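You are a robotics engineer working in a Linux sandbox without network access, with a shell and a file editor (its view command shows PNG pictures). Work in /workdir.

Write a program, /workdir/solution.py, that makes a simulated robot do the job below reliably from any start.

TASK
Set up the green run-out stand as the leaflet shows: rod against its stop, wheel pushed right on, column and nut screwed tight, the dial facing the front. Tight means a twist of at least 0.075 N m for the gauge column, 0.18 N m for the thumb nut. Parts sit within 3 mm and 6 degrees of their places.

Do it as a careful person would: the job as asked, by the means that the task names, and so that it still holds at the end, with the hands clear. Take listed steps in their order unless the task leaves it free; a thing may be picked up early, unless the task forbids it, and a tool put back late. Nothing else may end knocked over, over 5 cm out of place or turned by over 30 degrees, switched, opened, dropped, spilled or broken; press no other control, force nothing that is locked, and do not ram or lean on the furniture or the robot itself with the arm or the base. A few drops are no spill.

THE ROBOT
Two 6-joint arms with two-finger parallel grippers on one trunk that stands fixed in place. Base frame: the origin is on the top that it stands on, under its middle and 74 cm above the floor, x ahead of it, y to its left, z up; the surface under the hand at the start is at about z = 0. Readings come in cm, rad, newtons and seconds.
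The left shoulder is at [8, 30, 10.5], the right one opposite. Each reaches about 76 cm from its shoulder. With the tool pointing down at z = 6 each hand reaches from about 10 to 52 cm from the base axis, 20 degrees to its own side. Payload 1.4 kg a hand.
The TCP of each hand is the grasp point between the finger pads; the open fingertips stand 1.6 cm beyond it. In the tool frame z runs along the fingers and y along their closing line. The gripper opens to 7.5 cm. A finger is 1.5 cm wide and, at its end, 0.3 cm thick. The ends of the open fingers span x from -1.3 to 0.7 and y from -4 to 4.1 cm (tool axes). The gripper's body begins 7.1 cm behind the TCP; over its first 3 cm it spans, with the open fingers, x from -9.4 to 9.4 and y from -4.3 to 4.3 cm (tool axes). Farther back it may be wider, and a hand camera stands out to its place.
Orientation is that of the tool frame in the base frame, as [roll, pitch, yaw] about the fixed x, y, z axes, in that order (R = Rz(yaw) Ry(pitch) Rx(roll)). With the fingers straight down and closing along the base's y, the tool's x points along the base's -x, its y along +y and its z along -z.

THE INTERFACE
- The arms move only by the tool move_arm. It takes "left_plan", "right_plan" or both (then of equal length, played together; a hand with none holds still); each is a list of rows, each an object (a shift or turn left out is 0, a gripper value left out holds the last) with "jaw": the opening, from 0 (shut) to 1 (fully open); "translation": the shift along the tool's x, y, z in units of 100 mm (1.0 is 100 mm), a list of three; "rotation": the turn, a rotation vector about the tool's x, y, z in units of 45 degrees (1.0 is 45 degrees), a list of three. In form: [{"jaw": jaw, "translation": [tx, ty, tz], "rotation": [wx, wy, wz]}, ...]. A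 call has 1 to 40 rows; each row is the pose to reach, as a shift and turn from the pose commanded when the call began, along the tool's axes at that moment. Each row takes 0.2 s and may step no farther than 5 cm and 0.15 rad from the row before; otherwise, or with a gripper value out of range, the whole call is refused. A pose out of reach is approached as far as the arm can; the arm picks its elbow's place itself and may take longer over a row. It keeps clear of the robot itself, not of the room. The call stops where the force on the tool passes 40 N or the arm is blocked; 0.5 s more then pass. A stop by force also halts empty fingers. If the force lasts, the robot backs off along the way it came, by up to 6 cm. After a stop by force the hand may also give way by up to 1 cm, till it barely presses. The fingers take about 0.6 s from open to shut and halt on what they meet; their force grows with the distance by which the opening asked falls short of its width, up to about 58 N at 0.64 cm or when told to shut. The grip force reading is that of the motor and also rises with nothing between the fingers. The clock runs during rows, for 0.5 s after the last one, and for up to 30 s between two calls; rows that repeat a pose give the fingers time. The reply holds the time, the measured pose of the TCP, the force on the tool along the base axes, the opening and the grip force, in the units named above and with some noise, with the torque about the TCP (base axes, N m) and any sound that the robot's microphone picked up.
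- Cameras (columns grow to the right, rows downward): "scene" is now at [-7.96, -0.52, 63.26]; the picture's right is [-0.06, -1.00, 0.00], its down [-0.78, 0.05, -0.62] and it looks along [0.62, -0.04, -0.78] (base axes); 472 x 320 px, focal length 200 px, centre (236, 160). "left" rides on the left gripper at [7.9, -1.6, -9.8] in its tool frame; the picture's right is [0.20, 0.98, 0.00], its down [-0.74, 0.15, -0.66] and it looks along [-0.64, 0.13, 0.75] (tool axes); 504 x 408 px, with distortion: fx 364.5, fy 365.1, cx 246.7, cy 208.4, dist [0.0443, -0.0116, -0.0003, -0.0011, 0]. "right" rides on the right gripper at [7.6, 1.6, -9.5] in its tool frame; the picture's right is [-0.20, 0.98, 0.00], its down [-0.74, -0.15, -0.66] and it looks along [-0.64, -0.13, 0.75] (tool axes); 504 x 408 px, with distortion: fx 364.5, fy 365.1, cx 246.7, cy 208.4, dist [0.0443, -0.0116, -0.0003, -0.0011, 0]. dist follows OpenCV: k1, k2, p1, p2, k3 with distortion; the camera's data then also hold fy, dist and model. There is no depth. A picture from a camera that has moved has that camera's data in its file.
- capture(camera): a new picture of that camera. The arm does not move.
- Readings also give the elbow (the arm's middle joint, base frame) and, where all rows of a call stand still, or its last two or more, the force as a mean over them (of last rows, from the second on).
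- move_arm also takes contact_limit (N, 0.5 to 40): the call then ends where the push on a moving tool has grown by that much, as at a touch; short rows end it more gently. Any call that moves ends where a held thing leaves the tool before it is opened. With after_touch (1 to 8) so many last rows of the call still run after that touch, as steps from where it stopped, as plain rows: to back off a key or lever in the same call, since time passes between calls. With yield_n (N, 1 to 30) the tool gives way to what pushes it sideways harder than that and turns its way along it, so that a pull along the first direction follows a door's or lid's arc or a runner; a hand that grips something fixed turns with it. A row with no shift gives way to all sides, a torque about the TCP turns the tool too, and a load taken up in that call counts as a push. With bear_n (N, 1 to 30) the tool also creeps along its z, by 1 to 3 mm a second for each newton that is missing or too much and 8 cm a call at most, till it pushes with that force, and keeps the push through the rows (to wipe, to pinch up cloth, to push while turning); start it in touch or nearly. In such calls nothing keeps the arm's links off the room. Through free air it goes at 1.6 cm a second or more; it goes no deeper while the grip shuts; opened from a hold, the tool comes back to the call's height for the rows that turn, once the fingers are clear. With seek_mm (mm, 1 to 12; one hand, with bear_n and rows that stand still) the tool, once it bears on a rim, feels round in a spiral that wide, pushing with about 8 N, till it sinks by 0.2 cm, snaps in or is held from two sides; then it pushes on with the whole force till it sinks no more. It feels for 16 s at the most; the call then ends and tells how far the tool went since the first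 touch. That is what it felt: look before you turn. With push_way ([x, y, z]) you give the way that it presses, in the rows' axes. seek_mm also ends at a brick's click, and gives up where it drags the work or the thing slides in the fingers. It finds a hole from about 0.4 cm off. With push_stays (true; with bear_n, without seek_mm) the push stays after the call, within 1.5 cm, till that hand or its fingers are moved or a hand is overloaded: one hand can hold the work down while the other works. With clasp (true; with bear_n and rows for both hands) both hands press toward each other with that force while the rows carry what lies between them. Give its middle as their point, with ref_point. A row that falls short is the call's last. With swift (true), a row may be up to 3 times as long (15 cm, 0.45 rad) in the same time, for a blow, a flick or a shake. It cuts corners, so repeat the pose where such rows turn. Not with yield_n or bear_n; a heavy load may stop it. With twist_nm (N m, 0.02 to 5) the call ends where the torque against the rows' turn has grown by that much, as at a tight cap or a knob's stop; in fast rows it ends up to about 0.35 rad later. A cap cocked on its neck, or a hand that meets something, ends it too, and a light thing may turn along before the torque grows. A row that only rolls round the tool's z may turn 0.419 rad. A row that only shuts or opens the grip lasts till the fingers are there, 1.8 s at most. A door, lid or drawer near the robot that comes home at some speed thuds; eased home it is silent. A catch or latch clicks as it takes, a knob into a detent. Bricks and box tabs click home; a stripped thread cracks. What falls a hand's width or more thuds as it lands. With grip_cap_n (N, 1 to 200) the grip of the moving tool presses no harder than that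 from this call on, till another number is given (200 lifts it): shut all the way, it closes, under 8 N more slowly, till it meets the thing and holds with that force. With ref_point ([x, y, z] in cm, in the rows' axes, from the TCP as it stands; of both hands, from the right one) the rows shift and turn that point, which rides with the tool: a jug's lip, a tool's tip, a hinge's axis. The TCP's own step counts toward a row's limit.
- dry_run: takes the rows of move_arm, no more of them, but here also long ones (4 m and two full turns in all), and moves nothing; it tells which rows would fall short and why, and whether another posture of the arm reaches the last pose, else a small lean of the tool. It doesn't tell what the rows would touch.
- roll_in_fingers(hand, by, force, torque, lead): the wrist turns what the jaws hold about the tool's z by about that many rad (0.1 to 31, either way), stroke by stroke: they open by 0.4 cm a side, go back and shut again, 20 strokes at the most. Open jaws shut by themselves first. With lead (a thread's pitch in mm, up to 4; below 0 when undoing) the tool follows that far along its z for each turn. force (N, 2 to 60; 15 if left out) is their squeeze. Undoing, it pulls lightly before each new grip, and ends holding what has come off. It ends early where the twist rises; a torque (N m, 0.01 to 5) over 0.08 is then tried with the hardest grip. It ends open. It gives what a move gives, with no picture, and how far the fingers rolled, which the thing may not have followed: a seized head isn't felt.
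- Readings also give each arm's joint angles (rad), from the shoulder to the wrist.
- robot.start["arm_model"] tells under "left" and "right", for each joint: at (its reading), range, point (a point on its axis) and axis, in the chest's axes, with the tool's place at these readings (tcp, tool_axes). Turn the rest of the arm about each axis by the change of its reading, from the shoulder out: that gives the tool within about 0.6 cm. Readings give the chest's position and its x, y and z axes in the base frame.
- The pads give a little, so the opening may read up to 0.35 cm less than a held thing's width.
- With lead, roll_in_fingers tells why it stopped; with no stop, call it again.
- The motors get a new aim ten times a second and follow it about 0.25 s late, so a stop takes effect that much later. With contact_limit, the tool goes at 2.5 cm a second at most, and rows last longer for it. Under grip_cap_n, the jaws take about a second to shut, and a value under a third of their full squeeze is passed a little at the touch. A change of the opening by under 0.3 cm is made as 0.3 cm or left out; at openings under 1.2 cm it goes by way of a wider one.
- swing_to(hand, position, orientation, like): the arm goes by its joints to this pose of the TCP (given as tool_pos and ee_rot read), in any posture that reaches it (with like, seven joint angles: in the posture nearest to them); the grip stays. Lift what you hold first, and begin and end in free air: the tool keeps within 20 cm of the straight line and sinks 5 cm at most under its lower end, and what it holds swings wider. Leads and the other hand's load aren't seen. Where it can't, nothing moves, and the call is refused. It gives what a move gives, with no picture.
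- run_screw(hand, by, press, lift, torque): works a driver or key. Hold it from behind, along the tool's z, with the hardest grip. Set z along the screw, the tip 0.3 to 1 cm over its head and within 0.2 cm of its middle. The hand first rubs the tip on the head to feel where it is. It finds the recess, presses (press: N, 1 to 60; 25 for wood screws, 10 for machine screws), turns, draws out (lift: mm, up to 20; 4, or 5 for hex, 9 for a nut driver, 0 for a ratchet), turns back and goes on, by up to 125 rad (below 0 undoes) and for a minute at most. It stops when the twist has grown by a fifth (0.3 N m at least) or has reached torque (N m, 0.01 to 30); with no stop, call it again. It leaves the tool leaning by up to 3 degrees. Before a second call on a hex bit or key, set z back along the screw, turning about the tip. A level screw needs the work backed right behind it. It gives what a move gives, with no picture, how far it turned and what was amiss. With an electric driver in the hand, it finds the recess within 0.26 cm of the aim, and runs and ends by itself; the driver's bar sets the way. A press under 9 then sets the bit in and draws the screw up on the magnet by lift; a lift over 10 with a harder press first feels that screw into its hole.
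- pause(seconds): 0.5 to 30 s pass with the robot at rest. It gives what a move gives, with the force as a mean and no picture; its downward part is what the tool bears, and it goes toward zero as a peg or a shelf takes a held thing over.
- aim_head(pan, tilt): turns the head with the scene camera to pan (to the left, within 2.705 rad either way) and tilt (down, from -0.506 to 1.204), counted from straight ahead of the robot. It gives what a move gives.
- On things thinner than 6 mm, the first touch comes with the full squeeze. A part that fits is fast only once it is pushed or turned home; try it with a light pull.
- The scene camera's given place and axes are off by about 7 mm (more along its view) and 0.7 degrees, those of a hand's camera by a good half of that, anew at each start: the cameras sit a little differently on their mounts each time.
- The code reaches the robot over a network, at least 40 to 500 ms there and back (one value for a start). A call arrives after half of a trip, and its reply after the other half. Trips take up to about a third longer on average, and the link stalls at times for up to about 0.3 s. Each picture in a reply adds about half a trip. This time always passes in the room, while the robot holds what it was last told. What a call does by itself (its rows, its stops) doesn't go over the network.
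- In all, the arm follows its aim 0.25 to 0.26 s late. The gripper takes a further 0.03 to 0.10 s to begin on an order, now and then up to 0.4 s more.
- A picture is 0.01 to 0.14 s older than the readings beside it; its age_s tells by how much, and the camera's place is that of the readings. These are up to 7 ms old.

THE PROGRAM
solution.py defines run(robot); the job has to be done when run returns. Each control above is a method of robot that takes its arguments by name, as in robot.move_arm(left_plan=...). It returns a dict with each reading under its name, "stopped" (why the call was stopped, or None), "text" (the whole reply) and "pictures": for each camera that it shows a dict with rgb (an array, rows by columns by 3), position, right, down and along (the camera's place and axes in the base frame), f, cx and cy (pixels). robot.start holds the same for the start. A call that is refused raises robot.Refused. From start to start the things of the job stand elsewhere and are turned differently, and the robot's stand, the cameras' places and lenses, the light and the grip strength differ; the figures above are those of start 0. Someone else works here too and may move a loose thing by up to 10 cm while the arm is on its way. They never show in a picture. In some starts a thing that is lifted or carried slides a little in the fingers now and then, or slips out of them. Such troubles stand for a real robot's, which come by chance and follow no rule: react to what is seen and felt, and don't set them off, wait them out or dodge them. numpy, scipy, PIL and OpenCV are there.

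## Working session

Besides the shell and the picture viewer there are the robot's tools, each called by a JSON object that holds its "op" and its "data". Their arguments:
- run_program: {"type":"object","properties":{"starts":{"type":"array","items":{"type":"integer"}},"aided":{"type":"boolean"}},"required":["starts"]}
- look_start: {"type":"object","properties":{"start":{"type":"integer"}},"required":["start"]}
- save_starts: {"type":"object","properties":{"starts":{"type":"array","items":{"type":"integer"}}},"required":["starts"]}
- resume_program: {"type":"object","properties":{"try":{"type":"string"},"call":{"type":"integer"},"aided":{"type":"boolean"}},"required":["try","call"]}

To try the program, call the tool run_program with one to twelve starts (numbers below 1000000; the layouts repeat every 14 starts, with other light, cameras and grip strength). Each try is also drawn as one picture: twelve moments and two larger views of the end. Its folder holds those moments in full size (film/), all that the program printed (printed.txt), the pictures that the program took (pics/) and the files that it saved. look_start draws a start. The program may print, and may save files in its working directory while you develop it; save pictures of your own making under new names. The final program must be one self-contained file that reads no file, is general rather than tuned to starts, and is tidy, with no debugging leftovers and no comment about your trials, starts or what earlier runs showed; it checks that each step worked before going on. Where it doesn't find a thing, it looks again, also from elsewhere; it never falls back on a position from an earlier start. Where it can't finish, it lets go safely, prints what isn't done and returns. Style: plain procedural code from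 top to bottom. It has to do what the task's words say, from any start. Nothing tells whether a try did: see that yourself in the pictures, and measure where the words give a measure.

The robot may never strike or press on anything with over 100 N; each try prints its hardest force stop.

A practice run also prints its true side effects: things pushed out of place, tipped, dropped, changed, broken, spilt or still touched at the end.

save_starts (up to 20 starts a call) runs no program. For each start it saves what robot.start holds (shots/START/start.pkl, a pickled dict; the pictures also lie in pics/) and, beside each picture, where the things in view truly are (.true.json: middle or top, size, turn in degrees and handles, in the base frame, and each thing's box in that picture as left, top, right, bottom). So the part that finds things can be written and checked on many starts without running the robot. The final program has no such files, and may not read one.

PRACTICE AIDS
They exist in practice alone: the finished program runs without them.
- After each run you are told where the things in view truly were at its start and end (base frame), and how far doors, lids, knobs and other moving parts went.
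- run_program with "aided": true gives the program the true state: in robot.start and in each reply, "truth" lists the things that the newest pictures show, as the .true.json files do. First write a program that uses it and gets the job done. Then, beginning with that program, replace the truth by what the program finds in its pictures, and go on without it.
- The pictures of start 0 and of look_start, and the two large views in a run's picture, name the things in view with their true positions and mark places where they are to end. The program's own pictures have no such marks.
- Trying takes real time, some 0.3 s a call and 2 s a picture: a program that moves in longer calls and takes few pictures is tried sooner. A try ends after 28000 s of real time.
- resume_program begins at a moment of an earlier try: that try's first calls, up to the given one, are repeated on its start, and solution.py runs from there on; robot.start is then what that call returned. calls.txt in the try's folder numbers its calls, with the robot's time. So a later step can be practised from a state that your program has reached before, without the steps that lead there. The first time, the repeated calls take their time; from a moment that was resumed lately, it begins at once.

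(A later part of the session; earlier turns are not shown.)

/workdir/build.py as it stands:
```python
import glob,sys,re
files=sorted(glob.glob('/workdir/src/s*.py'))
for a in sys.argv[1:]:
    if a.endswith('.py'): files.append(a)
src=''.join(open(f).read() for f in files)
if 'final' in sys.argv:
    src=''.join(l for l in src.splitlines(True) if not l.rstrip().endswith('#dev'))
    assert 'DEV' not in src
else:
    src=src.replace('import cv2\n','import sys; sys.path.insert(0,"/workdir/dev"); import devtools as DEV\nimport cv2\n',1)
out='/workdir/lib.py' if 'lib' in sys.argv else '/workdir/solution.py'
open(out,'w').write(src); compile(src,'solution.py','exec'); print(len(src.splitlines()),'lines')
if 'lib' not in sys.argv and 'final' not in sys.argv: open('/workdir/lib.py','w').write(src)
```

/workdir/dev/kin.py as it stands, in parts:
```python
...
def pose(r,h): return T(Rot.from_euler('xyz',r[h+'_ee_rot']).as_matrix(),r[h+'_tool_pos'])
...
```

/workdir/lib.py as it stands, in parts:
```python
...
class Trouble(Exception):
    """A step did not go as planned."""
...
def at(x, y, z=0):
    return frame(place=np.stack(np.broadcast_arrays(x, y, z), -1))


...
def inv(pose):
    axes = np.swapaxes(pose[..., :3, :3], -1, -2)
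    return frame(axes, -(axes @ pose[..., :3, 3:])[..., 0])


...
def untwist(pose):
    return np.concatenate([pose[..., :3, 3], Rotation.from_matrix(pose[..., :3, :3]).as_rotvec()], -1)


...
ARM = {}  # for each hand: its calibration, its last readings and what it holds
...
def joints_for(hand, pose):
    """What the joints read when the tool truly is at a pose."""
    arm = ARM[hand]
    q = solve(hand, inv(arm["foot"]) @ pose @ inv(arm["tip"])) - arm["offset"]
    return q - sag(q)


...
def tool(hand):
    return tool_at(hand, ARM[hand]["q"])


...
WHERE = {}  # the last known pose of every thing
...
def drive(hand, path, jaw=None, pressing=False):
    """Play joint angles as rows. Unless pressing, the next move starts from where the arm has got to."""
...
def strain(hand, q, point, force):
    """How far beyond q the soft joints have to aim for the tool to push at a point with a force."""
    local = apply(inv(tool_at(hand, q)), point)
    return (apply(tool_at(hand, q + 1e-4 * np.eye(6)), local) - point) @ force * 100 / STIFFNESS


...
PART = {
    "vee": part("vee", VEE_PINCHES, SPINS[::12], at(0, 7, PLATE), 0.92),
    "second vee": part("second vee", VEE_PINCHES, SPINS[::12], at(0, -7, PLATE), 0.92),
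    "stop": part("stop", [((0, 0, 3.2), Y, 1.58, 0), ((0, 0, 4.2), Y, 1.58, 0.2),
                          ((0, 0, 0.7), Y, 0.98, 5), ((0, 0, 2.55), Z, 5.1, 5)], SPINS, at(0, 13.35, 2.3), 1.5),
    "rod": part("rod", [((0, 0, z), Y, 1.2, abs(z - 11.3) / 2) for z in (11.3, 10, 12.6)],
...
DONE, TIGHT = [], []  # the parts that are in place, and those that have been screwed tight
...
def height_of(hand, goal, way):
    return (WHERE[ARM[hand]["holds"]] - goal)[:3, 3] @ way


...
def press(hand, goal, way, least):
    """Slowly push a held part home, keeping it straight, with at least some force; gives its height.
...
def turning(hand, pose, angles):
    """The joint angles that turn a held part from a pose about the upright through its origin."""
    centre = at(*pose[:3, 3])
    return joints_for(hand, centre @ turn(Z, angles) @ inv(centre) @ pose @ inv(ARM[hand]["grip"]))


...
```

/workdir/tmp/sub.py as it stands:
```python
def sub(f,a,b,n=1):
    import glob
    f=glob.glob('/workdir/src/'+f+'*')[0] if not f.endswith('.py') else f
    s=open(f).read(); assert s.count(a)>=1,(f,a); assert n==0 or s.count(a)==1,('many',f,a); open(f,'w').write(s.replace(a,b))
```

```bash
cd /workdir && cat src/s8a_plan.py | sed -n 1,120p; cat src/s7_find.py
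```

```text
# ---------------------------------------------------------------- planning grips
# A grip is the pose of a part in the tool's frame.

SPINS = turn(Z, around(24))
CORNERS = [(0.59, 0, 1.6), (-0.45, 0, 1.6), (-9.4, 0, -5.2), (10.7, 0, -8.6)]  # of the fingers and the camera
# Where on the pads a part may be pinched (x, z), and what that costs.
BITES = [(0, 1.3, 1.1), (-0.05, 1.15, 0.7), (-0.1, 0.95, 0.4), (-0.2, 0.55, 0.15), (-0.3, -0.1, 0)]
SPARE, STAND_OFF = 1.4, 4.5  # how much wider than a part the fingers open, and from how far they close in
LIFT = 2.3 * Z
PITCH = 0.125  # of both threads


def part(name, pinches, alike, seat, depth, on="stand", screwed=0.0):
    """How a part is handled.

    A pinch is a point, the axis along which the fingers close on it, the width there and a cost. The poses
    in alike make no difference. The part sinks by depth onto its seat, a pose in the frame of what it sits on.
    If it is screwed there, it needs that twist in N m.
    """
    grips, widths, costs = [], [], []
    for point, axis, width, cost in pinches:
        across = np.eye(3)[abs(axis).argmin()]
        centre = frame(np.array([np.cross(axis, across), axis, across]).T, point)
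        for flip in (SAME, turn(Z, np.pi))[:1 if len(alike) >= len(SPINS) else 2]:
            for x, z, shallow in BITES:
                grips += list(at(x, 0, z) @ turn(Y, around(36)) @ flip @ inv(centre))
                widths += [width] * 36
                costs += [cost + shallow] * 36
    grips, widths, costs = np.array(grips), np.array(widths), np.array(costs)
    palm = np.r_[LINK_BALLS[6], LINK_BALLS[6] @ MIRROR]
    fingers = gaps(KIND[name]["form"], apply(inv(grips), finger_balls(widths)), FINGER_BALLS[:, 3]).min(1)
    free = (fingers > -0.1) & (gaps(KIND[name]["form"], apply(inv(grips), palm[:, :3]), palm[:, 3]).min(1) > 0.5)
    return {"grips": grips[free], "widths": widths[free], "costs": costs[free], "alike": np.array(alike),
            "seat": seat, "depth": depth, "on": on, "screwed": screwed}


def either_end(height):
    return np.r_[SPINS, SPINS @ at(0, 0, height) @ FLIP]


VEE_PINCHES = [((0, 0, 2), Y, 2.6, 0), ((0, 0, 2.4), X, 5.6, 0.4)]
DIAL_PINCHES = ([((0, 0, 0), apply(turn(X, angle), Y), 5.25, abs(angle) / 2)
                 for angle in (-0.9, -0.68, -0.4, 0, 0.4, 0.68, 0.9)]
                + [((0, y, z), X, 2, 0.1) for y, z in ((0, 0.8), (1.2, 0), (-1.2, 0))]
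                + [((0, 0, z), apply(turn(Z, angle), Y), 0.78, -z)
                   for z in (-4, -5) for angle in (-1.3, -1, -0.26, 0, 0.26, 1, 1.3, 1.57)])
PART = {
    "vee": part("vee", VEE_PINCHES, SPINS[::12], at(0, 7, PLATE), 0.92),
    "second vee": part("second vee", VEE_PINCHES, SPINS[::12], at(0, -7, PLATE), 0.92),
    "stop": part("stop", [((0, 0, 3.2), Y, 1.58, 0), ((0, 0, 4.2), Y, 1.58, 0.2),
                          ((0, 0, 0.7), Y, 0.98, 5), ((0, 0, 2.55), Z, 5.1, 5)], SPINS, at(0, 13.35, 2.3), 1.5),
    "rod": part("rod", [((0, 0, z), Y, 1.2, abs(z - 11.3) / 2) for z in (11.3, 10, 12.6)],
                SPINS, at(0, 12.6, 5.85) @ UPRIGHT, 1.6),
    "wheel": part("wheel", [((0, 0, 0), Y, 4, 0), ((0, 0, 0), Z, 1.8, 5)], either_end(0), at(0, 0, 22.37), 2.5, "rod"),
    "column": part("column", [((0, 0, z), Y, 1.2, z / 20) for z in (3.2, 4.6, 5.6, 6.4, 7.2)]
                   + [((0, 0, 1.1), Y, 2.6, 0.2)], SPINS, at(7, 0, PLATE), 1.22, screwed=0.075),
    "sleeve": part("sleeve", [((0, 0, z), Y, 2.56, abs(z - 2.5) / 14) for z in (2.5, 3.9, 1.1)]
                   + [((0, 0, 2.5), Z, 5, 5)], either_end(5), at(7, 0, 4.4), 8.0),
    "arm": part("arm", [((x, 0, 0.7), Y, 2.2, abs(x + 1) / 4) for x in (-1, -3.2, 1.5)] + [((-1.5, 0, 0.7), Z, 1.4, 0)],
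                [SAME, at(0, 0, 1.4) @ FLIP], at(7, 0, 9.4), 3.0),
    "nut": part("nut", [((0, 0, 1.05), Y, 2.8, 0), ((0, 0, 0.72), Y, 2.8, 1), ((0, 0, 0.78), Z, 1.57, 0.5)],
                SPINS, at(7, 0, 10.8), 1.6, screwed=0.18),
    "dial": part("dial", DIAL_PINCHES, [SAME], at(-7, 0, 4.6), 4.3, "arm"),
}  # in the order of the leaflet
DONE, TIGHT = [], []  # the parts that are in place, and those that have been screwed tight


def goal_of(name):
    """Where a part belongs, and the direction from which it goes there."""
    pose = WHERE[PART[name]["on"]] @ PART[name]["seat"]
    if name == "dial":
        pose = at(pose[0, 3], pose[1, 3], PART["arm"]["seat"][2, 3] + PART[name]["seat"][2, 3])
    return pose, pose[:3, 2] if name == "wheel" else Z


def options(hand, name, poses, lift, costs, grips=None, without=(), most=500):
    """Add to the costs of grips that of holding a part at the best of some poses; gives the tool's poses too.

    The hand has to come and go along its fingers, and to move with the part by lift.
    A single grip, being already made, may use up some of the margins.
    """
    grips, widths = grips or (PART[name]["grips"], PART[name]["widths"])
    slack = 0.2 * (len(grips) == 1)
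    openings = np.minimum(widths + SPARE, OPEN)
    costs = np.reshape(costs, (len(grips), -1)) + np.zeros(len(poses))
    grip, pose = np.nonzero(np.isfinite(costs))
    tools = poses[pose] @ inv(grips)[grip]
    lowest = apply(tools, CORNERS)[..., 2] - abs(tools[:, 2, 1:2]) * (openings[grip, None] / 2 + (0.3, 0.3, 2.4, 0))
    keep = (lowest.min(1) + slack > 0.05) & (tools[:, 2, 2] < 0.3 + slack)
    grip, pose, tools = grip[keep], pose[keep], tools[keep]
    free, postures = np.ones(len(grip)), np.zeros((len(grip), 0, 6))
    for up, back in ((0, 0), (1, 0), (0, 1), (0.5, 0), (0, 0.5)):
        q = joints_for(hand, at(*up * lift) @ tools @ at(0, 0, -back * STAND_OFF))
        free = np.minimum(free, leeway(hand, q) + slack / 5)
        postures = np.concatenate([postures, q[:, None]], 1)
        grip, pose, tools, postures, free = (each[free > 0.04] for each in (grip, pose, tools, postures, free))
    stretch = length(tools[:, :2, 3] - ARM[hand]["base"][:2, 3]) / 58
    cost = costs[grip, pose] + 0.1 / free + 1.2 * (1 + tools[:, 2, 2]) + stretch ** 4
    for failed in ARM[hand]["failed"]:
        parallel = (tools[:, :3, :3] * failed[:3, :3]).sum((1, 2)) > 2.85
        cost += 1.5 * (length(tools[:, :3, 3] - failed[:3, 3]) < 12) * parallel
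    best = np.argsort(cost + RANDOM.uniform(0, 3, len(cost)))[:most]
    room, bodies = np.full(len(best), 3.0), furniture((name, *without))
    for stage, jaws in ((0, openings), (0, widths), (1, widths), (2, openings), (3, widths), (4, openings)):
        if len(best):
            left = clearance(hand, postures[best, stage], jaws[grip[best]], bodies, shun="foot")
            room = np.minimum(room, left + slack)
            best, room = best[room > 0.08], room[room > 0.08]
    cost[best] += 0.3 / (room + 0.1)
    best = best[np.argsort(-cost[best])]
    totals, chosen = np.full(len(grips), np.inf), np.tile(SAME, (len(grips), 1, 1))
    totals[grip[best]], chosen[grip[best]] = cost[best], tools[best]
    return totals, chosen


def spins(hand, name, tools, widths, without):
    """How far the tool can turn round a part's seat from each of some poses, clockwise and back."""
    goal = goal_of(name)[0]
# ---------------------------------------------------------------- finding things

def uncovered(shot, without, border):
    """A small image that is 1 where a shot looks at the table past the robot and all known things but some."""
    height, width = shot["rgb"].shape[:2]
    v, u = grid(np.arange(3, height, 6), np.arange(3, width, 6)).T
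    ways = np.c_[(u - shot["cx"]) / shot["f"], (v - shot["cy"]) / shot["fy"], 1 + 0 * u] @ shot["camera"][:3, :3].T
    eye = shot["camera"][:3, 3]
    free = ~hidden(screens(shot, without), eye, eye + ways * (eye[2] / np.maximum(-ways[:, 2:], 0.2)))
    return cv2.erode(free.reshape(-1, len(range(3, width, 6))).astype(np.float32), np.ones((2 * border + 1,) * 2))


def candidates(name, shots, near, reach):
    """The likeliest places, within reach of a place, of a thing's middle: where all views show its colour."""
    thing = KIND[name]
    xs, ys = (np.arange(max(centre - reach, -limit), min(centre + reach, limit), 0.6)
              for centre, limit in zip(near, (42, 60)))
    heights = np.unique([round(apply(rest, thing["middle"])[2] + base) for rest in thing["rests"] for base in (0, 2)])
    points = grid(heights, xs, ys)[:, [1, 2, 0]].reshape(-1, len(ys), 3).astype(np.float32)
    colourless = thing["colour"] == "clutter"
    supports = () if thing["colour"] in ("clutter", "pale", "green") else ("stand", "cradle", "board", "arm")
    votes, voters = np.zeros((2,) + points.shape[:2], np.float32)
    for shot in shots:
        local = apply(inv(shot["camera"]).astype(np.float32), points)
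        pixels = project(shot, local)
        bare = sample(uncovered(shot, ("unknown", name, *supports), 2 if colourless else 1), (pixels - 3) / 6)
        weight = bare * framed(shot, local) * np.minimum(35 / length(local), 1) ** 3
        votes += weight * sample(coloured(shot, thing["colour"]), pixels)
        voters += weight
    size = {"cradle": 4, "board": 4, "dial": 2, "wheel": 2}.get(name, 1)
    covered = cv2.GaussianBlur(1.0 * (voters > 0), (0, 0), 8 * size) + 0.01
    surround = cv2.GaussianBlur(votes / (voters + 0.01), (0, 0), 8 * size) / covered
    heat = votes / (voters + 0.4) * (gaps(furniture((name, "unknown")), points, 0) > (1 if colourless else -0.3))
    heat = (cv2.GaussianBlur(heat, (0, 0), size) * (1 - 1.8 * surround)).reshape(len(heights), -1)
    points = points.reshape(len(heights), -1, 3)[heat.argmax(0), np.arange(heat.shape[1])]
    heat = heat.max(0)
    DEV.S["heat"] = heat.reshape(len(xs), -1), voters[:len(xs)]  #dev
    while heat.max() > 0.08:
        best = points[heat.argmax()]
        DEV.say("  candidate", name, best, heat.max())  #dev
        yield best
        heat = heat * (length((points - best)[:, :2]) > 6 * thing["step"])


def best_views(name, shots, points, most):
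    """The few shots that show some points best and from different sides, each with the solids in its way."""
    offers = []
    for shot in shots:
        way = shot["camera"][:3, 3] - points.mean(0)
        if framed(shot, apply(inv(shot["camera"]), points)).mean() > 0.3 and length(way) < 70:
            bodies = screens(shot, (name, "unknown"))
            offers.append([in_sight(shot, points, bodies).mean() ** 2 / (length(way) + 10), unit(way), shot, bodies])
    views = []
    while offers and len(views) < most:
        offers.sort(key=lambda offer: offer[0])
        worth, way, shot, bodies = offers.pop()
        if worth < 0.001:
            break
        views.append((shot, bodies))
        for offer in offers:
            offer[0] *= min(0.5 + length(offer[1] - way), 1)
    return views


def match(name, views, poses, blur):
    """How well a thing's edges match some views, at each of many poses close to the first."""
    form = KIND[name]["form"]
    scores, counts = zip(*[agreement(shot, form, inv(shot["camera"]) @ poses, bodies, blur) for shot, bodies in views])
    return np.dot(counts, scores) / (sum(counts) + 0.15 * len(form["points"]))


def likeness(name, views, pose, summed=False):
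    """How well a thing at a pose explains some views by its edges and colours: on average, or summed over the edges."""
    thing, scores, counts, matches = KIND[name], [], [], []
    for shot, bodies in views:
        local = inv(shot["camera"]) @ pose
        score, count = agreement(shot, thing["form"], at(*grid([0, -0.07, 0.07], [0, -0.07, 0.07]).T) @ local, bodies)
        scores.append(score.max())
        counts.append(count)
        for colour, points, way in thing["skin"]:
            seen = in_sight(shot, apply(pose, points), bodies) & ((inv(local)[:3, 3] - points) @ way >= 0)
            matches += list(sample(coloured(shot, colour), project(shot, apply(local, points))[None])[0, seen])
    edge = np.dot(scores, counts)
    edge = edge - 0.15 * sum(counts) if summed else edge / (sum(counts) + 0.15 * len(thing["form"]["points"]))
    hull = apply(pose, thing["hull"])
    edge *= 1 - np.clip(-0.6 - hull[:, 2].min(), 0, 2) / 4 - np.clip(-0.3 - gaps(STAND_OUTLINE, hull, 0).min(), 0, 0.5)
    return edge * min(1, 0.2 + (np.mean(matches) if matches else 0.8))


def refine(name, views, pose, spread=0.4, level=False):
    """Fit a resting thing's pose to some views: first by trying many small moves, then on the nearest edges.

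    With level, its height and its lean stay as they are.
    """
    thing = KIND[name]
    give = np.array([1, thing["wobble"], thing["wobble"]]) * (1e-4 if level else 1)
    points = apply(pose, thing["hull"])
    centre = at(*points.mean(0))
    along = np.linalg.svd(points[:, :2] - centre[:2, 3], full_matrices=False)[2][0]
    radius = length(points[:, :2] - centre[:2, 3]).max()
    for size, blur in ((spread, 2), (0.2, 1), (0.08, 1)):
        steps = RANDOM.normal(0, size, (500, 6)) * (1, 1, *give * (0.3, 1, 1), min(1 / radius, 0.3))
        steps[:250] *= 0.2
        steps[:250, :2] += np.outer(RANDOM.uniform(-1, 1, 250), along) * size * radius * (not level)
        steps[0] = 0
        poses = centre @ twist(steps) @ inv(centre) @ pose
        pose = poses[(match(name, views, poses, blur) - (0.15 if level else 0.01) * length(steps[:, :3])).argmax()]

    def moved(x):
        return centre @ twist(x) @ inv(centre) @ pose

    terms = [(shot, thing["form"], lambda x, seen=inv(shot["camera"]): seen @ moved(x), bodies)
             for shot, bodies in views]
    shift = 0.04 if level else 0.3
    reaches = (5, 3, 2) if thing["wobble"] > 0.1 else (3, 2)
    return moved(fit(terms, [shift, shift, *give * (0.2, 1, 1), 0.1], reaches)[0])


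def guesses(name, views, place):
    """The poses of a thing with its middle near a place whose edges match best, lying in any of its ways."""
    thing, found = KIND[name], []
    step = thing["step"]
    beside = gaps(furniture((name, "unknown")), place[None] * (1, 1, 0) + Z, 0)[0] < 2
    raised = name == "dial" or (beside and name not in FIXTURES)
    cells = step * np.array([0, -1, 1, -2, 2, -3, 3, -4, 4])
    shifts = at(*grid(cells, cells, [2.2, 1.1, 0] if raised else [0]).T)
    for rest in thing["rests"]:
        rest = at(*-apply(rest, thing["middle"])[:2]) @ rest
        yaws = around(int(2 * np.pi * np.percentile(length(apply(rest, thing["hull"])[:, :2]), 70) / (1.6 * step)))
        if length(apply(rest, thing["hull"]).std(0)[:2] @ [[1], [-1]]) < 0.03 and abs(rest[2, 2]) > 0.99:
            yaws = yaws[:1]
        for yaw in yaws[np.cos(yaws) > (0.9 if name == "leaflet" else -2)]:
            poses = shifts @ at(*place[:2]) @ turn(Z, yaw) @ rest
            scores = match(name, views, poses, round(5 * step))
            found.append((scores.max(), poses[scores.argmax()]))
    return [pose for _, pose in sorted(found, key=lambda each: -each[0])[:4]]


def identify(name, shots, poses, spread=0.4):
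    """The best fit of a thing from some rough poses, and its likeness."""
    thing = KIND[name]
    views = best_views(name, shots, apply(poses[0], thing["hull"][::len(thing["hull"]) // 40 + 1]), 5)
    if not views:
        return 0, poses[0]
    poses = [refine(name, views, pose, spread) for pose in poses]
    pose = max(poses, key=lambda pose: likeness(name, views, pose))
    for _ in range(2 if len(thing["twins"]) else 0):
        twins = sorted(pose @ np.array(thing["twins"]), key=lambda twin: -likeness(name, views, twin, True))[:2]
        rivals = [pose] + [refine(name, views, twin) for twin in twins]
        pose = max(rivals, key=lambda pose: likeness(name, views, pose, True))
    return likeness(name, views, pose), pose


def detect(name, shots, near=(0, 0), reach=100, most=8):
    """The best match of a thing in some shots, and its likeness."""
    holder, seat = HOMES.get(name, (None, None))
    best = identify(name, shots, [WHERE[holder] @ seat]) if holder in WHERE else (0, None)
    for _, place in zip(range(most), candidates(name, shots, near, reach)):
        if best[0] > KIND[name]["sure"]:
            break
        views = best_views(name, shots, place + 1.5 * BALL_SIDES * (1, 1, 0.3) + 0.5 * Z, 4)
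        if views:
            found = identify(name, shots, guesses(name, views, place))
            DEV.say("   match", found[0], untwist(found[1]))  #dev
            best = max(best, found, key=lambda each: each[0])
    return best
```

```bash
cd /workdir && sed -n 120,305p src/s8a_plan.py; cat dev/main_s.py dev/main_u.py; cat dev/devtools.py
```

```text
    goal = goal_of(name)[0]
    turned = goal @ SPINS @ inv(goal) @ tools[:, None]
    free = leeway(hand, joints_for(hand, turned)) > 0.04
    if free.any():
        fingers = apply(turned[free], finger_balls(widths + 1)[np.nonzero(free)[0]])
        free[free] = gaps(furniture((name, *without)), fingers, FINGER_BALLS[:, 3], 0.5).min(1) > 0.05
    return np.array([-np.cumprod(free[:, :0:-1], 1).sum(1), np.cumprod(free[:, 1:], 1).sum(1)]) * 2 * np.pi / len(SPINS)


def seat_options(hand, name, costs, grips=None, without=()):
    """The options for putting a part in its place. The dial may go in turned, and screws want room to turn."""
    goal, way = goal_of(name)
    lift = way * (PART[name]["depth"] + 1.5)
    if name == "dial":
        turned = abs(untwist(SPINS)[:, 5])
        costs = costs[:, None] + 0.6 * (turned + (turned > 0))
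        return options(hand, name, goal @ SPINS, lift, costs, grips, without, 1200)
    totals, tools = options(hand, name, goal @ PART[name]["alike"], lift, costs, grips, without)
    if PART[name]["screwed"]:
        some, widths = np.isfinite(totals), grips[1] if grips else PART[name]["widths"]
        least, most = spins(hand, name, tools[some], widths[some], without)
        slant = 1 + tools[some, 2, 2]
        totals[some] += 12 * slant + 30 * slant ** 2 + 4 / (most - least + 0.25) - 2
    return totals, tools


def swivel_costs(hand, costs, tools):
    """Add to the costs of grips on the dial in its hole for what they would leave it off the front."""
    some, wanted = np.isfinite(costs), to_front()[:, None]
    left = abs(wanted - np.clip(wanted, *spins(hand, "dial", tools[some], PART["dial"]["widths"][some], ()))).min(0)
    costs[some] += 3 * left
    return costs


def to_front():
    """The turns that would make the dial face the front, the shortest first."""
    return untwist(inv(WHERE["dial"]) @ goal_of("dial")[0])[5] + 2 * np.pi * np.array([0, -1, 1])


# The rests in which a part may be left.
STEADY = {"vee": (0, 1), "second vee": (0, 1), "stop": (0, 2), "rod": (0,), "wheel": (0, 1), "column": (0, 0, 1),
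          "sleeve": (0,), "arm": (0, 1), "nut": (0, 0, 2), "dial": (0, 0, 1, 1, 2, 3)}


def roomiest(name, poses, count, without=()):
    """Some of a part's poses that are well away from all else."""
    room = gaps(furniture((name, *without)), marks(name, poses), 0, 4.5).min(1)
    return poses[np.argsort(-room, kind="stable")[:min(count, (room > 3).sum())]]


def free_places(name, count):
    """Poses in which a part can be put down for a while, mostly between the arms. The column may stand on the stand."""
    middle = (ARM["left"]["base"] + ARM["right"]["base"])[:2, 3] / 2
    spots = np.r_[RANDOM.uniform((8, -18), (26, 18), (4 * count, 2)),
                  RANDOM.uniform((8, -45), (40, 45), (6 * count, 2))]
    rests = np.array(KIND[name]["rests"])[RANDOM.choice(STEADY[name], len(spots))]
    poses = at(*(middle + RANDOM.permutation(spots)).T) @ turn(Z, RANDOM.uniform(0, 2 * np.pi, len(spots))) @ rests
    ledges = at(*grid([6.5, 9], [-13, -10.5, 10.5, 13], [PLATE]).T)
    return [*roomiest(name, poses, count), *roomiest(name, ledges, 8 * (name == "column"), ("stand",))]


def nearer_places(name, count):
    """Poses in which a part that lies level would lie as it does, but in easier reach."""
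    points = marks(name)
    if max((WHERE[name] @ inv(rest))[2, 2] for rest in KIND[name]["rests"]) < np.cos(0.07):
        return []
    base = min((arm["base"][:2, 3] for arm in ARM.values()), key=lambda base: length(base - points[0, :2]))
    shares = RANDOM.uniform(0.2, 0.8, (10 * count, 1))
    shifts = shares * (base + RANDOM.uniform((20, -20), (30, 20), (10 * count, 2)) - points[0, :2])
    return list(roomiest(name, at(*shifts.T, -apply(WHERE[name], KIND[name]["hull"])[:, 2].min()) @ WHERE[name], count))


def place_options(hand, name, place, costs, grips=None, without=(), tilted=True, most=500):
    """The options for leaving a part in a place. It may be let go tilted, by less than it falls back from."""
    points, poses = apply(place, KIND[name]["hull"]), [place]
    middle, sole = points.mean(0), points[points[:, 2] < points[:, 2].min() + 0.1]
    for way in np.r_[place[:3, :3].T, -place[:3, :3].T]:
        edge = sole[(sole @ way).argmax()]
        angle = 0.7 * np.arctan2((edge - middle) @ way, middle[2] - edge[2])
        if tilted and abs(way[2]) < 0.05 and angle > 0.15:
            poses.append(at(*edge) @ turn(np.cross(Z, way), angle) @ at(*-edge) @ place)
    poses = (np.array(poses)[:, None] @ PART[name]["alike"]).reshape(-1, 4, 4)
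    extra = 3 * (np.arange(len(poses)) >= len(PART[name]["alike"]))
    return options(hand, name, poses, 2 * Z, costs[:, None] + extra, grips, without, most)


def rested(name, pose, play=0.0):
    """A pose set level in the rest that it is near; if it is about on the table, within play of that."""
    middle = KIND[name]["middle"]
    for rest in KIND[name]["rests"]:
        offset = pose @ inv(rest)
        level = turn(Z, np.arctan2(offset[1, 0], offset[0, 0])) @ rest
        shift = apply(pose, middle) - apply(level, middle)
        if offset[2, 2] > np.cos(0.07):
            return at(*shift[:2], np.clip(shift[2], -play, play) if shift[2] < 0.45 else shift[2]) @ level
    return pose


def likest(name, pose, other):
    """Of the poses that make no difference to a part, the one nearest to another."""
    poses = pose @ PART[name]["alike"]
    pose = poses[length(untwist(inv(poses) @ other)[:, 3:]).argmin()]
    return pose @ turn(Z, untwist(inv(pose) @ other)[5] * (len(poses) >= len(SPINS)))


def spun(name, pose, other):
    """The same, but the dial may be turned in its hole too."""
    return pose @ turn(Z, untwist(inv(pose) @ other)[5]) if name == "dial" else likest(name, pose, other)


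def misfit(name, pose, other):
    """By how many cm and rad two poses of a part differ."""
    pose = likest(name, pose, other)
    middle = KIND[name]["hull"].mean(0)
    return length(apply(pose, middle) - apply(other, middle)), length(untwist(inv(pose) @ other)[3:])


def engaged(name, astray=0.45, above=-0.4):
    """Whether a part is on its pin or thread, in its hole or in its vees, however far; or just so near to that."""
    support = PART[name]["on"]
    if name not in WHERE or support not in ["stand"] + DONE and not engaged(support):
        return False
    goal, way = goal_of(name)
    pose = spun(name, WHERE[name], goal)
    offset = (pose - goal)[:3, 3] * (1, 0.1 if name == "rod" else 1, 1)
    height = offset @ way
    return (length(offset - height * way) < astray and -0.15 - astray < height < PART[name]["depth"] + above
            and length(untwist(inv(goal) @ pose)[3:]) < 0.27 * astray)


def pick_options(hand, name, without=(), askew=False):
    """The options for taking a part; if askew, also those in which the closing fingers have to turn it square."""
    grips, widths, costs = (PART[name][key] for key in ("grips", "widths", "costs"))
    poses = rested(name, WHERE[name]) @ PART[name]["alike"]
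    totals, tools = options(hand, name, poses, LIFT * (not engaged(name)), costs, without=without, most=1200)
    fingers = finger_balls(np.minimum(widths + SPARE, OPEN))
    for lean, spin in grid([0, -0.2, 0.2], [0, -0.35, 0.35])[1:9 * askew]:
        skewed = at(0, 0, 0.8) @ turn(X, lean) @ turn(Z, spin) @ at(0, 0, -0.8) @ grips
        free = gaps(KIND[name]["form"], apply(inv(skewed), fingers), FINGER_BALLS[:, 3]).min(1) > 0.12
        more, others = options(hand, name, poses, LIFT, np.where(free, costs + 2 + 2 * np.hypot(lean, spin), np.inf),
                               (skewed, widths), without)
        squared = marks(name, others @ grips)
        room = np.minimum(gaps(furniture((name, *without)), squared, 0), squared[..., 2]).min(1)
        better = (more < totals) & (room > -0.4)
        totals[better], tools[better] = more[better], others[better]
    return totals, tools


def cheapest(hand, costs, tools, place=None, extra=0):
    best = costs.argmin()
    return {"cost": costs[best] + extra, "hand": hand, "grip": best, "tool": tools[best], "place": place}


def remoteness(name, place):
    """A guess at what it costs to seat a part from a place where it needs more than one grip for that."""
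    tilt = np.arccos(np.clip((place @ PART[name]["alike"])[:, 2, :3] @ goal_of(name)[0][2, :3], -1, 1)).min()
    middle = (ARM["left"]["base"] + ARM["right"]["base"]) @ at(18, 0) / 2
    return 12 + 5 * tilt + length((place - middle)[:2, 3]) / 10


def plan(name, aside=False, without=()):
    """The cheapest way to move a part on: its cost, the hand, the grip, the tool's pose and a place on the table.

    Without a place the part goes straight to its seat; else it is put down there to be gripped anew.
    """
    costs, alike = PART[name]["costs"], PART[name]["alike"]
    picks = {hand: pick_options(hand, name, without) for hand in SIDE}
    if min(totals.min() for totals, _ in picks.values()) > 4.5 and not engaged(name):
        picks = {hand: pick_options(hand, name, without, True) for hand in SIDE}
    if name == "dial" and engaged(name):
        plans = [cheapest(hand, swivel_costs(hand, *picks[hand]), picks[hand][1]) for hand in SIDE]
        return min(plans, key=lambda each: each["cost"])
    plans = [cheapest(hand, seat_options(hand, name, totals, without=without)[0], tools, extra=np.inf if aside else 0)
             for hand, (totals, tools) in picks.items()]
    for tilted, enough in ((False, 5.5), (True, 16)):
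        if min(each["cost"] for each in plans) < enough or engaged(name):
            break
        seats = {hand: seat_options(hand, name, costs, without=without)[0] for hand in SIDE}
        for place in free_places(name, 24) + nearer_places(name, 8):
            after = min(options(hand, name, place @ alike, LIFT, seats[hand], None, without, 40)[0].min()
                        for hand in SIDE)
            after = min(after, remoteness(name, place)) + (7 if name == "dial" and abs(place[2, 0]) < 0.5 else 1)
            for hand, (totals, tools) in picks.items():
                placed = place_options(hand, name, place, totals, None, without, tilted, 40)[0]
                plans.append(cheapest(hand, placed, tools, place, after))
    return min(plans, key=lambda each: each["cost"])


def run(robot):
    import pickle
    robot = DEV.start(robot, globals()); LINK['robot'] = robot
    r, n, todo = open('/workdir/tmp/resume.txt').read().split('\n', 2)
    s, W, A, D = pickle.load(open(f'/workdir/runs/{r}/shots/{int(n):04d}.pkl', 'rb'))
    s['images'] = {}; s.pop('colours', 0); ARM.update(A); WHERE.update(W); DONE[:] = D; DEV.S['calls'] = int(n)
    TIGHT[:] = [k for k in D if PART[k]['screwed']]
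    for a in ARM.values(): a.update(shot=s, views=[])
    try:
        exec(todo, dict(globals(), robot=robot))
        print("ok", DONE)
    except Trouble as trouble:
        print(trouble)
    for hand in SIDE:
        let_go(hand); park(hand)


def assemble():
    for name in PART:
        if name in WHERE and name not in DONE and shut_in(name):
            try:
                move(name, True)
            except Trouble as trouble:
                print(f"Going on, though {trouble}.")
    for name in list(PART)[:6]:
        if name not in DONE:
            move(name)
            for arm in ARM.values():
                arm["failed"] = []
            DEV.keep(name)  #dev
PATIENCE = 1500
import sys, os, pickle, time, numpy as np, cv2
np.set_printoptions(precision=3,suppress=True,linewidth=200)
G={}; S=dict(calls=0,t=0,pics=0,truth={},log=None)
SHORT={'dowelled vee block':'vee','end stop':'stop','test rod':'rod','turning wheel':'wheel','height sleeve':'sleeve','gauge arm':'arm','dial gauge':'dial','gauge column':'column','thumb nut':'nut','cradle board':'cradle','gauge board':'board','leaflet':'leaflet'}
def base(ARM):
    l,r=(ARM[h]['foot'][:3,3] for h in ('left','right')); y=l-r; y[2]=0; y/=np.linalg.norm(y); x=np.cross(y,[0,0,1]); B=np.eye(4); B[:3,0]=x; B[:3,1]=y; B[:2,3]=((l+r)/2-6*x)[:2]; return B
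def true_box(t,B):
    a=np.radians(t['yaw']); M=np.eye(4); M[:2,:2]=[[np.cos(a),-np.sin(a)],[np.sin(a),np.cos(a)]]; M[:3,3]=t['centre']; return B@M
def say(*a):
    print(f"[{S['calls']} {S['t']:.0f}s cpu{time.process_time():.0f}]",*[round(float(x),3) if isinstance(x,(float,np.floating)) else x for x in a],file=S['log'] or sys.stdout,flush=True)
class Proxy:
    def __init__(s,r): s._r=r; s.start=r.start; s.Refused=r.Refused; note(r.start)
    def __getattr__(s,k):
        f=getattr(s._r,k)
        def call(**kw):
            r=f(**kw); S['calls']+=1; note(r); return r
        return call
def note(r):
    S['t']=r.get('time',S['t']); S['reply']={k:v for k,v in r.items() if k!='pictures'}
    vees=[]
    for t in r.get('truth') or []:
        k=SHORT.get(t['name'],t['name'])
        if k=='vee': vees.append(t)
        else: S['truth'][k]=t
    d=lambda t,k: np.linalg.norm(np.subtract(t['centre'],S['truth'][k]['centre'])) if k in S['truth'] else 8
    if len(vees)==2: S['truth']['vee'],S['truth']['vee2']=vees
    elif vees: S['truth'][min(('vee','vee2'),key=lambda k:d(vees[0],k))]=vees[0]
    if r.get('truth'): S['now']=r['truth']
def start(robot,g):
    G.update(g); S['log']=open('log.txt','w'); return Proxy(robot)
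def shot(s):
    S['pics']+=1; s['n']=S['calls']; s['truth']=S.get('now')
    os.makedirs('shots',exist_ok=True)
    pickle.dump(({k:v for k,v in s.items() if k!='images'},dict(G['WHERE']),slim(),list(G.get('DONE',[]))),open(f"shots/{S['calls']:04d}.pkl",'wb'))
def slim(): return {h:{k:v for k,v in a.items() if k not in('views','shot')} for h,a in G['ARM'].items()}
def moved(h,path,r):
    A=G['ARM'][h]; t=G['tool'](h); m=G['untwist'](G['inv'](t)@G['tool_at'](h,path[-1])); extra=[l for l in r['text'].split('\n') if not l.startswith(('time','left_','right_','chest','head','left joints','right joints'))]
    say(' mv',h[0],len(path),t[:3,3].round(2),'lag',(t[:3,:3]@m[:3]).round(2),(t[:3,:3]@m[3:]),'F',A['force'],'T',A['torque'],'w',A['opening'],r[h+'_gripper_force'],r['stopped'] or '',*extra)
def keep(tag,**kw):
    for s in kw.get('shots',[]): s['images']={}
    for a in G['ARM'].values():
        if 'shot' in a: a['shot']['images']={}
    pickle.dump(dict(kw,DONE=G.get('DONE'),TIGHT=G.get('TIGHT'),ARM=G['ARM'],WHERE=G['WHERE'],calls=S['calls'],truth=S['truth']),open(tag+'.pkl','wb')); say('kept',tag)

def load(path):
    D=pickle.load(open('/workdir/runs/'+path+'.pkl','rb')); G['ARM'].update(D['ARM']); [a.setdefault(k,[]) for k in ('booked','failed') for a in G['ARM'].values()]; [G['set_errors'](h,a['errors']) for h,a in G['ARM'].items()]; G['WHERE'].clear(); G['WHERE'].update(D['WHERE']); S['calls']=D['calls']; G['DONE'][:]=D.get('DONE') or []; G['TIGHT'][:]=D.get('TIGHT') or []; [a.setdefault('close',bool(a['holds'])) for a in G['ARM'].values()]; [G['ARM'][s['hand']].setdefault('shot',s) for s in D.get('shots',[])]; S['truth']=dict(D['truth'],**S['truth']); tables(path); return D
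def tables(path):
    import glob
    first=[pickle.load(open(f,'rb'))[0] for f in sorted(glob.glob('/workdir/runs/'+path.split('/')[0]+'/shots/*.pkl'))[:6]]
    for h,a in G['ARM'].items():
        if 'table' not in a: a['table']=G['table_colour']([x for x in first if x['hand']==h])
```

```bash
cd /workdir && ls runs | tail -30; grep -h "X step\|X laid\|X eased\|X opened" runs/053*/printed.txt | cut -c1-220 | head -40
```

```text
042_start37
043_start37
044_start37
045_start37
046_start29
046_start30
046_start32
046_start36
046_start41
046_start51
047_start41
048_start41
049_start41
050_start100
050_start101
050_start102
050_start103
051_start104
051_start105
051_start106
051_start107
051_start108
051_start109
052_start102
052_start105
052_start109
053_start102
054_start102
055_start105
056_start105
```

```bash
cd /workdir && grep -h "X step\|X laid\|X eased\|X opened\| lower" runs/053*/log.txt | cut -c1-240 | head -50; ls tmp/exp*.py; cat tmp/exp2.py
```

```text
[230 641s cpu2] lower 2.201 2.543 [ 0.069 -0.074  2.543] [-0.    -0.005  0.003]
[231 643s cpu2] lower 1.73 2.04 [ 0.045 -0.018  2.04 ] [-0.    -0.007  0.003]
[232 644s cpu2] lower 1.38 1.61 [-0.051 -0.048  1.61 ] [-0.    -0.005  0.002]
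[233 646s cpu2] lower 1.03 1.381 [ 0.021 -0.029  1.381] [-0.    -0.008  0.003]
[234 648s cpu2] lower 0.68 0.98 [-0.014 -0.049  0.98 ] [-0.    -0.007  0.002]
[235 649s cpu2] lower 0.33 0.581 [ 0.042 -0.059  0.581] [-0.    -0.008  0.001]
[236 651s cpu2] lower -0.18 0.129 [ 0.076 -0.021  0.129] [-0.    -0.008  0.001]
[237 652s cpu2] lower -0.915 -0.029 [ 0.107 -0.057 -0.029] [ 0.002 -0.008 -0.004]
[238 652s cpu2] X laid [ 0.107 -0.607 -0.029] [([30.0, -23.4, 5.9], -90.0, 13), ([30.0, -10.2, 4.9], -70.0, 0)]
[240 655s cpu2] X step 0.55 [-0.002 -0.55   0.112] [-1.5  1.  -3.8] [([30.0, -23.5, 6.0], -90.0, 14), ([30.0, -10.2, 4.9], -70.0, 0)]
[242 657s cpu2] X step 0.48 [ 0.008 -0.502  0.09 ] [-0.9  0.5 -2.3] [([30.0, -23.4, 6.0], -90.0, 14), ([30.0, -10.2, 4.9], -70.0, 0)]
[244 660s cpu2] X step 0.41 [ 0.064 -0.496  0.03 ] [-1.4  0.3 -3.4] [([30.0, -23.4, 6.0], -90.0, 14), ([30.0, -10.2, 4.9], -70.0, 0)]
[246 662s cpu2] X step 0.34 [-0.023 -0.373  0.016] [ 1.6 -1.7 -0.5] [([30.0, -23.3, 6.0], -90.0, 14), ([30.0, -10.2, 4.9], -70.0, 0)]
[248 664s cpu2] X step 0.27 [ 0.019 -0.343 -0.006] [-1.5 -0.2 -2.5] [([30.0, -23.3, 6.0], -90.0, 14), ([30.0, -10.2, 4.9], -70.0, 0)]
[250 667s cpu2] X step 0.2 [ 0.167 -0.305  0.147] [ 0.1  0.4 -0.5] [([30.1, -23.2, 6.0], -90.0, 14), ([30.0, -10.2, 4.9], -70.0, 0)]
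[252 669s cpu2] X step 0.13 [-0.003 -0.213  0.052] [ 0.4 -0.4 -1.8] [([30.1, -23.2, 5.9], -90.0, 14), ([30.0, -10.2, 4.9], -70.0, 0)]
[254 672s cpu2] X step 0.06 [ 0.025 -0.193  0.009] [ 1.  -0.8 -1.4] [([30.0, -23.2, 5.9], -90.0, 14), ([30.0, -10.2, 4.9], -70.0, 0)]
[256 674s cpu2] X step -0.01 [ 0.047 -0.087 -0.015] [ 1.6 -0.1 -0.1] [([30.0, -23.0, 5.9], -90.0, 14), ([30.0, -10.2, 4.9], -70.0, 0)]
[258 676s cpu2] X step -0.08 [ 0.047 -0.087 -0.015] [ 1.7 -1.1 -1.1] [([30.0, -23.0, 5.9], -90.0, 14), ([30.0, -10.2, 4.9], -70.0, 0)]
[260 679s cpu2] X step -0.15 [0.009 0.046 0.007] [-0.8 -2.1 -1.8] [([30.0, -22.9, 5.9], -90.0, 14), ([30.0, -10.1, 4.9], -70.0, 0)]
[262 681s cpu2] X step -0.22 [-0.002  0.159 -0.011] [ 0.7 -1.7 -1.6] [([30.0, -22.8, 5.9], -90.0, 14), ([30.0, -10.0, 4.9], -71.0, 3)]
[264 684s cpu2] X step -0.29 [-0.002  0.159 -0.011] [ 1.2 -0.4 -1.6] [([30.0, -22.8, 5.9], -90.0, 14), ([30.0, -10.0, 4.9], -71.0, 3)]
[266 686s cpu2] X step -0.36 [ 0.036  0.188 -0.004] [ 1.4 -1.1 -0.5] [([30.0, -22.8, 5.9], -90.0, 14), ([30.0, -10.0, 4.9], -71.0, 4)]
[268 688s cpu2] X step -0.43 [ 0.036  0.188 -0.004] [ 2.3 -1.2 -0.6] [([30.0, -22.8, 5.9], -90.0, 14), ([30.0, -10.0, 4.9], -71.0, 4)]
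[270 691s cpu2] X step -0.5 [ 0.029  0.176 -0.039] [ 0.4 -2.2  0.3] [([30.0, -22.8, 5.9], -90.0, 14), ([30.0, -10.0, 4.9], -71.0, 4)]
[272 693s cpu2] X step -0.57 [ 0.005  0.176 -0.038] [ 0.4 -1.9 -1. ] [([30.0, -22.8, 5.9], -90.0, 14), ([30.0, -10.0, 4.9], -71.0, 4)]
[274 695s cpu2] X step -0.64 [ 0.003  0.178 -0.033] [-1.6 -1.6 -1. ] [([30.0, -22.8, 5.9], -90.0, 14), ([30.0, -10.0, 4.9], -71.0, 4)]
[276 698s cpu2] X step -0.71 [ 0.003  0.178 -0.033] [-2.  -0.9 -0.8] [([30.0, -22.8, 5.9], -90.0, 14), ([30.0, -10.0, 4.9], -71.0, 4)]
[278 700s cpu2] X step -0.78 [ 0.023  0.185 -0.049] [-0.4 -3.1 -1.3] [([30.0, -22.8, 5.9], -90.0, 14), ([30.0, -10.0, 4.9], -71.0, 4)]
[280 703s cpu2] X step -0.85 [ 0.01   0.193 -0.063] [-1.5 -3.2 -0.3] [([30.0, -22.8, 5.9], -90.0, 14), ([30.0, -10.0, 4.9], -71.0, 4)]
[282 705s cpu2] X step -0.92 [-0.001  0.193 -0.06 ] [-4.6 -2.5 -1.6] [([30.0, -22.8, 5.9], -90.0, 14), ([30.0, -10.0, 4.9], -71.0, 4)]
[284 708s cpu2] X eased [ 0.038  0.041 -0.044] [ 0.4  0.3 -0.8] [([30.0, -22.8, 6.0], -90.0, 14), ([30.0, -10.1, 4.9], -71.0, 3)]
[286 710s cpu2] X opened [([30.0, -22.9, 5.9], -90.0, 11), ([30.0, -10.1, 4.9], -71.0, 1)]
tmp/exp1.py
tmp/exp2.py
tmp/exp3.py
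def tr():
    T = DEV.S['truth']
    return [(T[k]['centre'], T[k]['yaw'], T[k].get('tilt')) for k in ('rod', 'stop')]
hand = 'right'; arm = ARM[hand]
measure(hand)
seat = likest('rod', goal_of('rod')[0], WHERE['rod']); goal = at(0, -0.55) @ seat
settle(hand, at(0, 0, 2.8) @ goal @ inv(arm['grip']), 0.15)
plain = drive
def spy(*a, **k):
    r = plain(*a, **k); snap('left')
    DEV.say('X  ', WHERE['rod'][:3, 3] - seat[:3, 3], arm['force'], round(arm['opening'], 2), tr()); return r
real = press.__globals__
for cycle in range(14):
    lower(hand, goal, Z, 1.6)
    DEV.say('X cycle', cycle)
    real['drive'] = spy
    press(hand, seat, -Y, 2)
    spy(hand, list(np.linspace(arm["aim"], arm["q"], 6)[1:]), pressing=True)
    arm['holds'] = None
    set_jaw(hand, 2.6)
    real['drive'] = plain
    c = DEV.S['truth']['rod']['centre']; s = DEV.S['truth']['stop']
    if abs(c[1] + 22.9) > 4 or s['tilt'] > 10 or abs(c[2] - 5.9) > 0.3: break
    arm['aim'] = arm['q']
    WHERE['rod'] = at(0, c[1] + 22.95) @ seat
    settle(hand, WHERE['rod'] @ inv(arm['grip']), 0.1, 0.7)
    shut(hand, 'rod')
    settle(hand, at(0, 0, 0.8) @ goal @ inv(arm['grip']), 0.15)
```

```bash
cd /workdir && cat > tmp/fix1.py <<'EOF'
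import sys; sys.path.insert(0,'/workdir/tmp')
from sub import sub
sub('s8b', '''def press(hand, goal, way, least):
    """Slowly push a held part home, keeping it straight, with at least some force; gives its height.
''', '''def press(hand, goal, way):
    """Slowly push a held part home, keeping it straight; gives its height.
''')
sub('s8b', '''    while (force < least and height > -0.5) or (height > 0.1 and force < 30):
''', '''    while height > 0.1 and force < 30:
''')
sub('s8b', '''def insert(hand, name):
    """Put a held part on its seat, or on its thread. The rod is laid down short of its stop and then pushed."""
''', '''def slide(hand, seat):
    """Ease the held rod along its vees, in steps so small that it stays down in them, up to the stop."""
    arm, bias = ARM[hand], np.zeros(6)
    seated = seat @ inv(arm["grip"])
    for asked in np.arange(0.5, -0.6, -0.07):
        aim = joints_for(hand, at(0, -asked) @ seated) + bias
        drive(hand, list(np.linspace(arm["aim"], aim, 4)[1:]), pressing=True)
        gap = height_of(hand, seat, -Y)
        DEV.say("slide", asked, WHERE["rod"][:3, 3] - seat[:3, 3], untwist(WHERE["rod"] @ inv(seat))[3:])  #dev
        if gap < 0.03:
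            break
        bias += 0.5 * (joints_for(hand, at(0, -gap) @ seated) - arm["q"])


def insert(hand, name):
    """Put a held part on its seat, or on its thread. The rod is laid down short of its stop and then slid."""
''')
sub('s8b', '''press(hand, goal, way, 7 if name == "wheel" else 0)''', '''press(hand, goal, way)''')
sub('s8b', '''                press(hand, seat, -Y, 2)
''', '''                slide(hand, seat)
''')
sub('s8b', '''        step = min(0.15 if twists[-1] > 0.12 + least else max(0.3, 1.5 * height), angle - last)
        path = turning(hand, pose, np.linspace(angle, angle - step, 4)[1:])
        drive(hand, path + strain(hand, path[-1], pose[:3, 3], -2 * Z), pressing=True)
''', '''        step = min(0.15 if twists[-1] > 0.12 + least else np.clip(1.5 * height, 0.3, 0.45), angle - last)
        path = turning(hand, pose, np.linspace(angle, angle - step, 4)[1:])
        stopped = drive(hand, path + strain(hand, path[-1], pose[:3, 3], -2 * Z), pressing=True)["stopped"]
''')
sub('s8b', '''        if astray > 0.6 and max(twists[-4:]) - np.median(twists) > least:
            break  # it rolls in the fingers, so it is as tight as they can make it
        if astray > 0.6 or turned > 60:
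            raise Trouble(f"the {name} does not get tight")
''', '''        if astray > 0.6 and max(twists[-4:]) - np.median(twists) > least and not stopped:
            break  # it rolls in the fingers, so it is as tight as they can make it
        if stopped or astray > 0.6 or turned > 60:
            WHERE[name], arm["grip"] = pose, inv(tool(hand)) @ pose  # its thread holds it, wherever the hand is
            raise Trouble(f"the {name} does not get tight")
''')
sub('s9', '''    return shift < 0.24 and angle < 0.08 and (name in TIGHT or not PART[name]["screwed"])
''', '''    play = 1.2 if name == "stop" else 1  # the rod leans it over in its socket
    return shift < 0.24 * play and angle < 0.08 * play and (name in TIGHT or not PART[name]["screwed"])
''')
EOF
python tmp/fix1.py && grep -n "press(" src/*.py && cat tmp/exp3.py; cat dev/main_r.py; sed -n 1,12p runs/052_start102/printed.txt; grep -n "kept" runs/052_start10*/log.txt
```

```text
src/s8b_handle.py:275:def press(hand, goal, way):
src/s8b_handle.py:326:            height = press(hand, goal, way)
take_in(LINK['robot'].start)
for a in ARM.values(): a['aim'] = a['q']
hand = 'right'; arm = ARM[hand]
goal = at(0, 0, 0.33) @ goal_of('column')[0]
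arm['grip'] = inv(tool(hand)) @ goal; WHERE['column'] = goal
DEV.say('X tool', untwist(tool(hand)), tool(hand)[:3, 2], arm['q'], untwist(arm['grip']))
plain = drive
def spy(*a, **k):
    r = plain(*a, **k); DEV.say('X q', arm['q'], 'aim', a[1][-1]); return r
screw.__globals__['drive'] = spy
try:
    screw(hand, 'column')
finally:
    screw.__globals__['drive'] = plain
    snap('right'); DEV.say('X end', DEV.S['truth']['column'])

def run(robot):
    robot = DEV.start(robot, globals()); LINK['robot'] = robot
    DEV.load(open('/workdir/tmp/resume.txt').read().strip())
    try:
        assemble()
        print("The stand is set up.")
    except Trouble as trouble:
        print(trouble)
    for hand in SIDE:
        let_go(hand); park(hand)
The stop has left its socket.
Trying again: no hand can get at the rod.
Trying again: no hand can get at the rod.
Trying again: no hand can get at the rod.
Trying again: no hand can get at the rod.
Trying again: no hand can get at the rod.
Trying again: the rod could not be moved where it should go.
Trying again: no hand can get at the rod.
Trying again: no hand can get at the rod.
Trying again: no hand can get at the rod.
Trying again: no hand can get at the rod.
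Trying again: no hand can get at the rod.
runs/052_start102/log.txt:199:[90 280s cpu71] kept survey
runs/052_start102/log.txt:254:[122 390s cpu84] kept vee
runs/052_start102/log.txt:339:[167 487s cpu88] kept second vee
runs/052_start102/log.txt:402:[205 576s cpu94] kept stop
runs/052_start105/log.txt:193:[94 249s cpu66] kept survey
runs/052_start105/log.txt:250:[127 340s cpu80] kept vee
runs/052_start105/log.txt:314:[165 412s cpu86] kept second vee
runs/052_start105/log.txt:372:[199 487s cpu94] kept stop
runs/052_start105/log.txt:443:[240 587s cpu102] kept rod
runs/052_start105/log.txt:534:[295 706s cpu114] kept wheel
runs/052_start105/log.txt:788:[439 993s cpu139] kept column
runs/052_start109/log.txt:199:[95 272s cpu65] kept survey
runs/052_start109/log.txt:256:[127 363s cpu76] kept vee
runs/052_start109/log.txt:317:[163 426s cpu81] kept second vee
runs/052_start109/log.txt:380:[200 504s cpu89] kept stop
runs/052_start109/log.txt:456:[245 598s cpu96] kept rod
runs/052_start109/log.txt:531:[288 695s cpu104] kept wheel
runs/052_start109/log.txt:823:[455 1032s cpu136] kept column
```

```bash
cd /workdir && python build.py dev/main_u.py
```

```text
2223 lines
```

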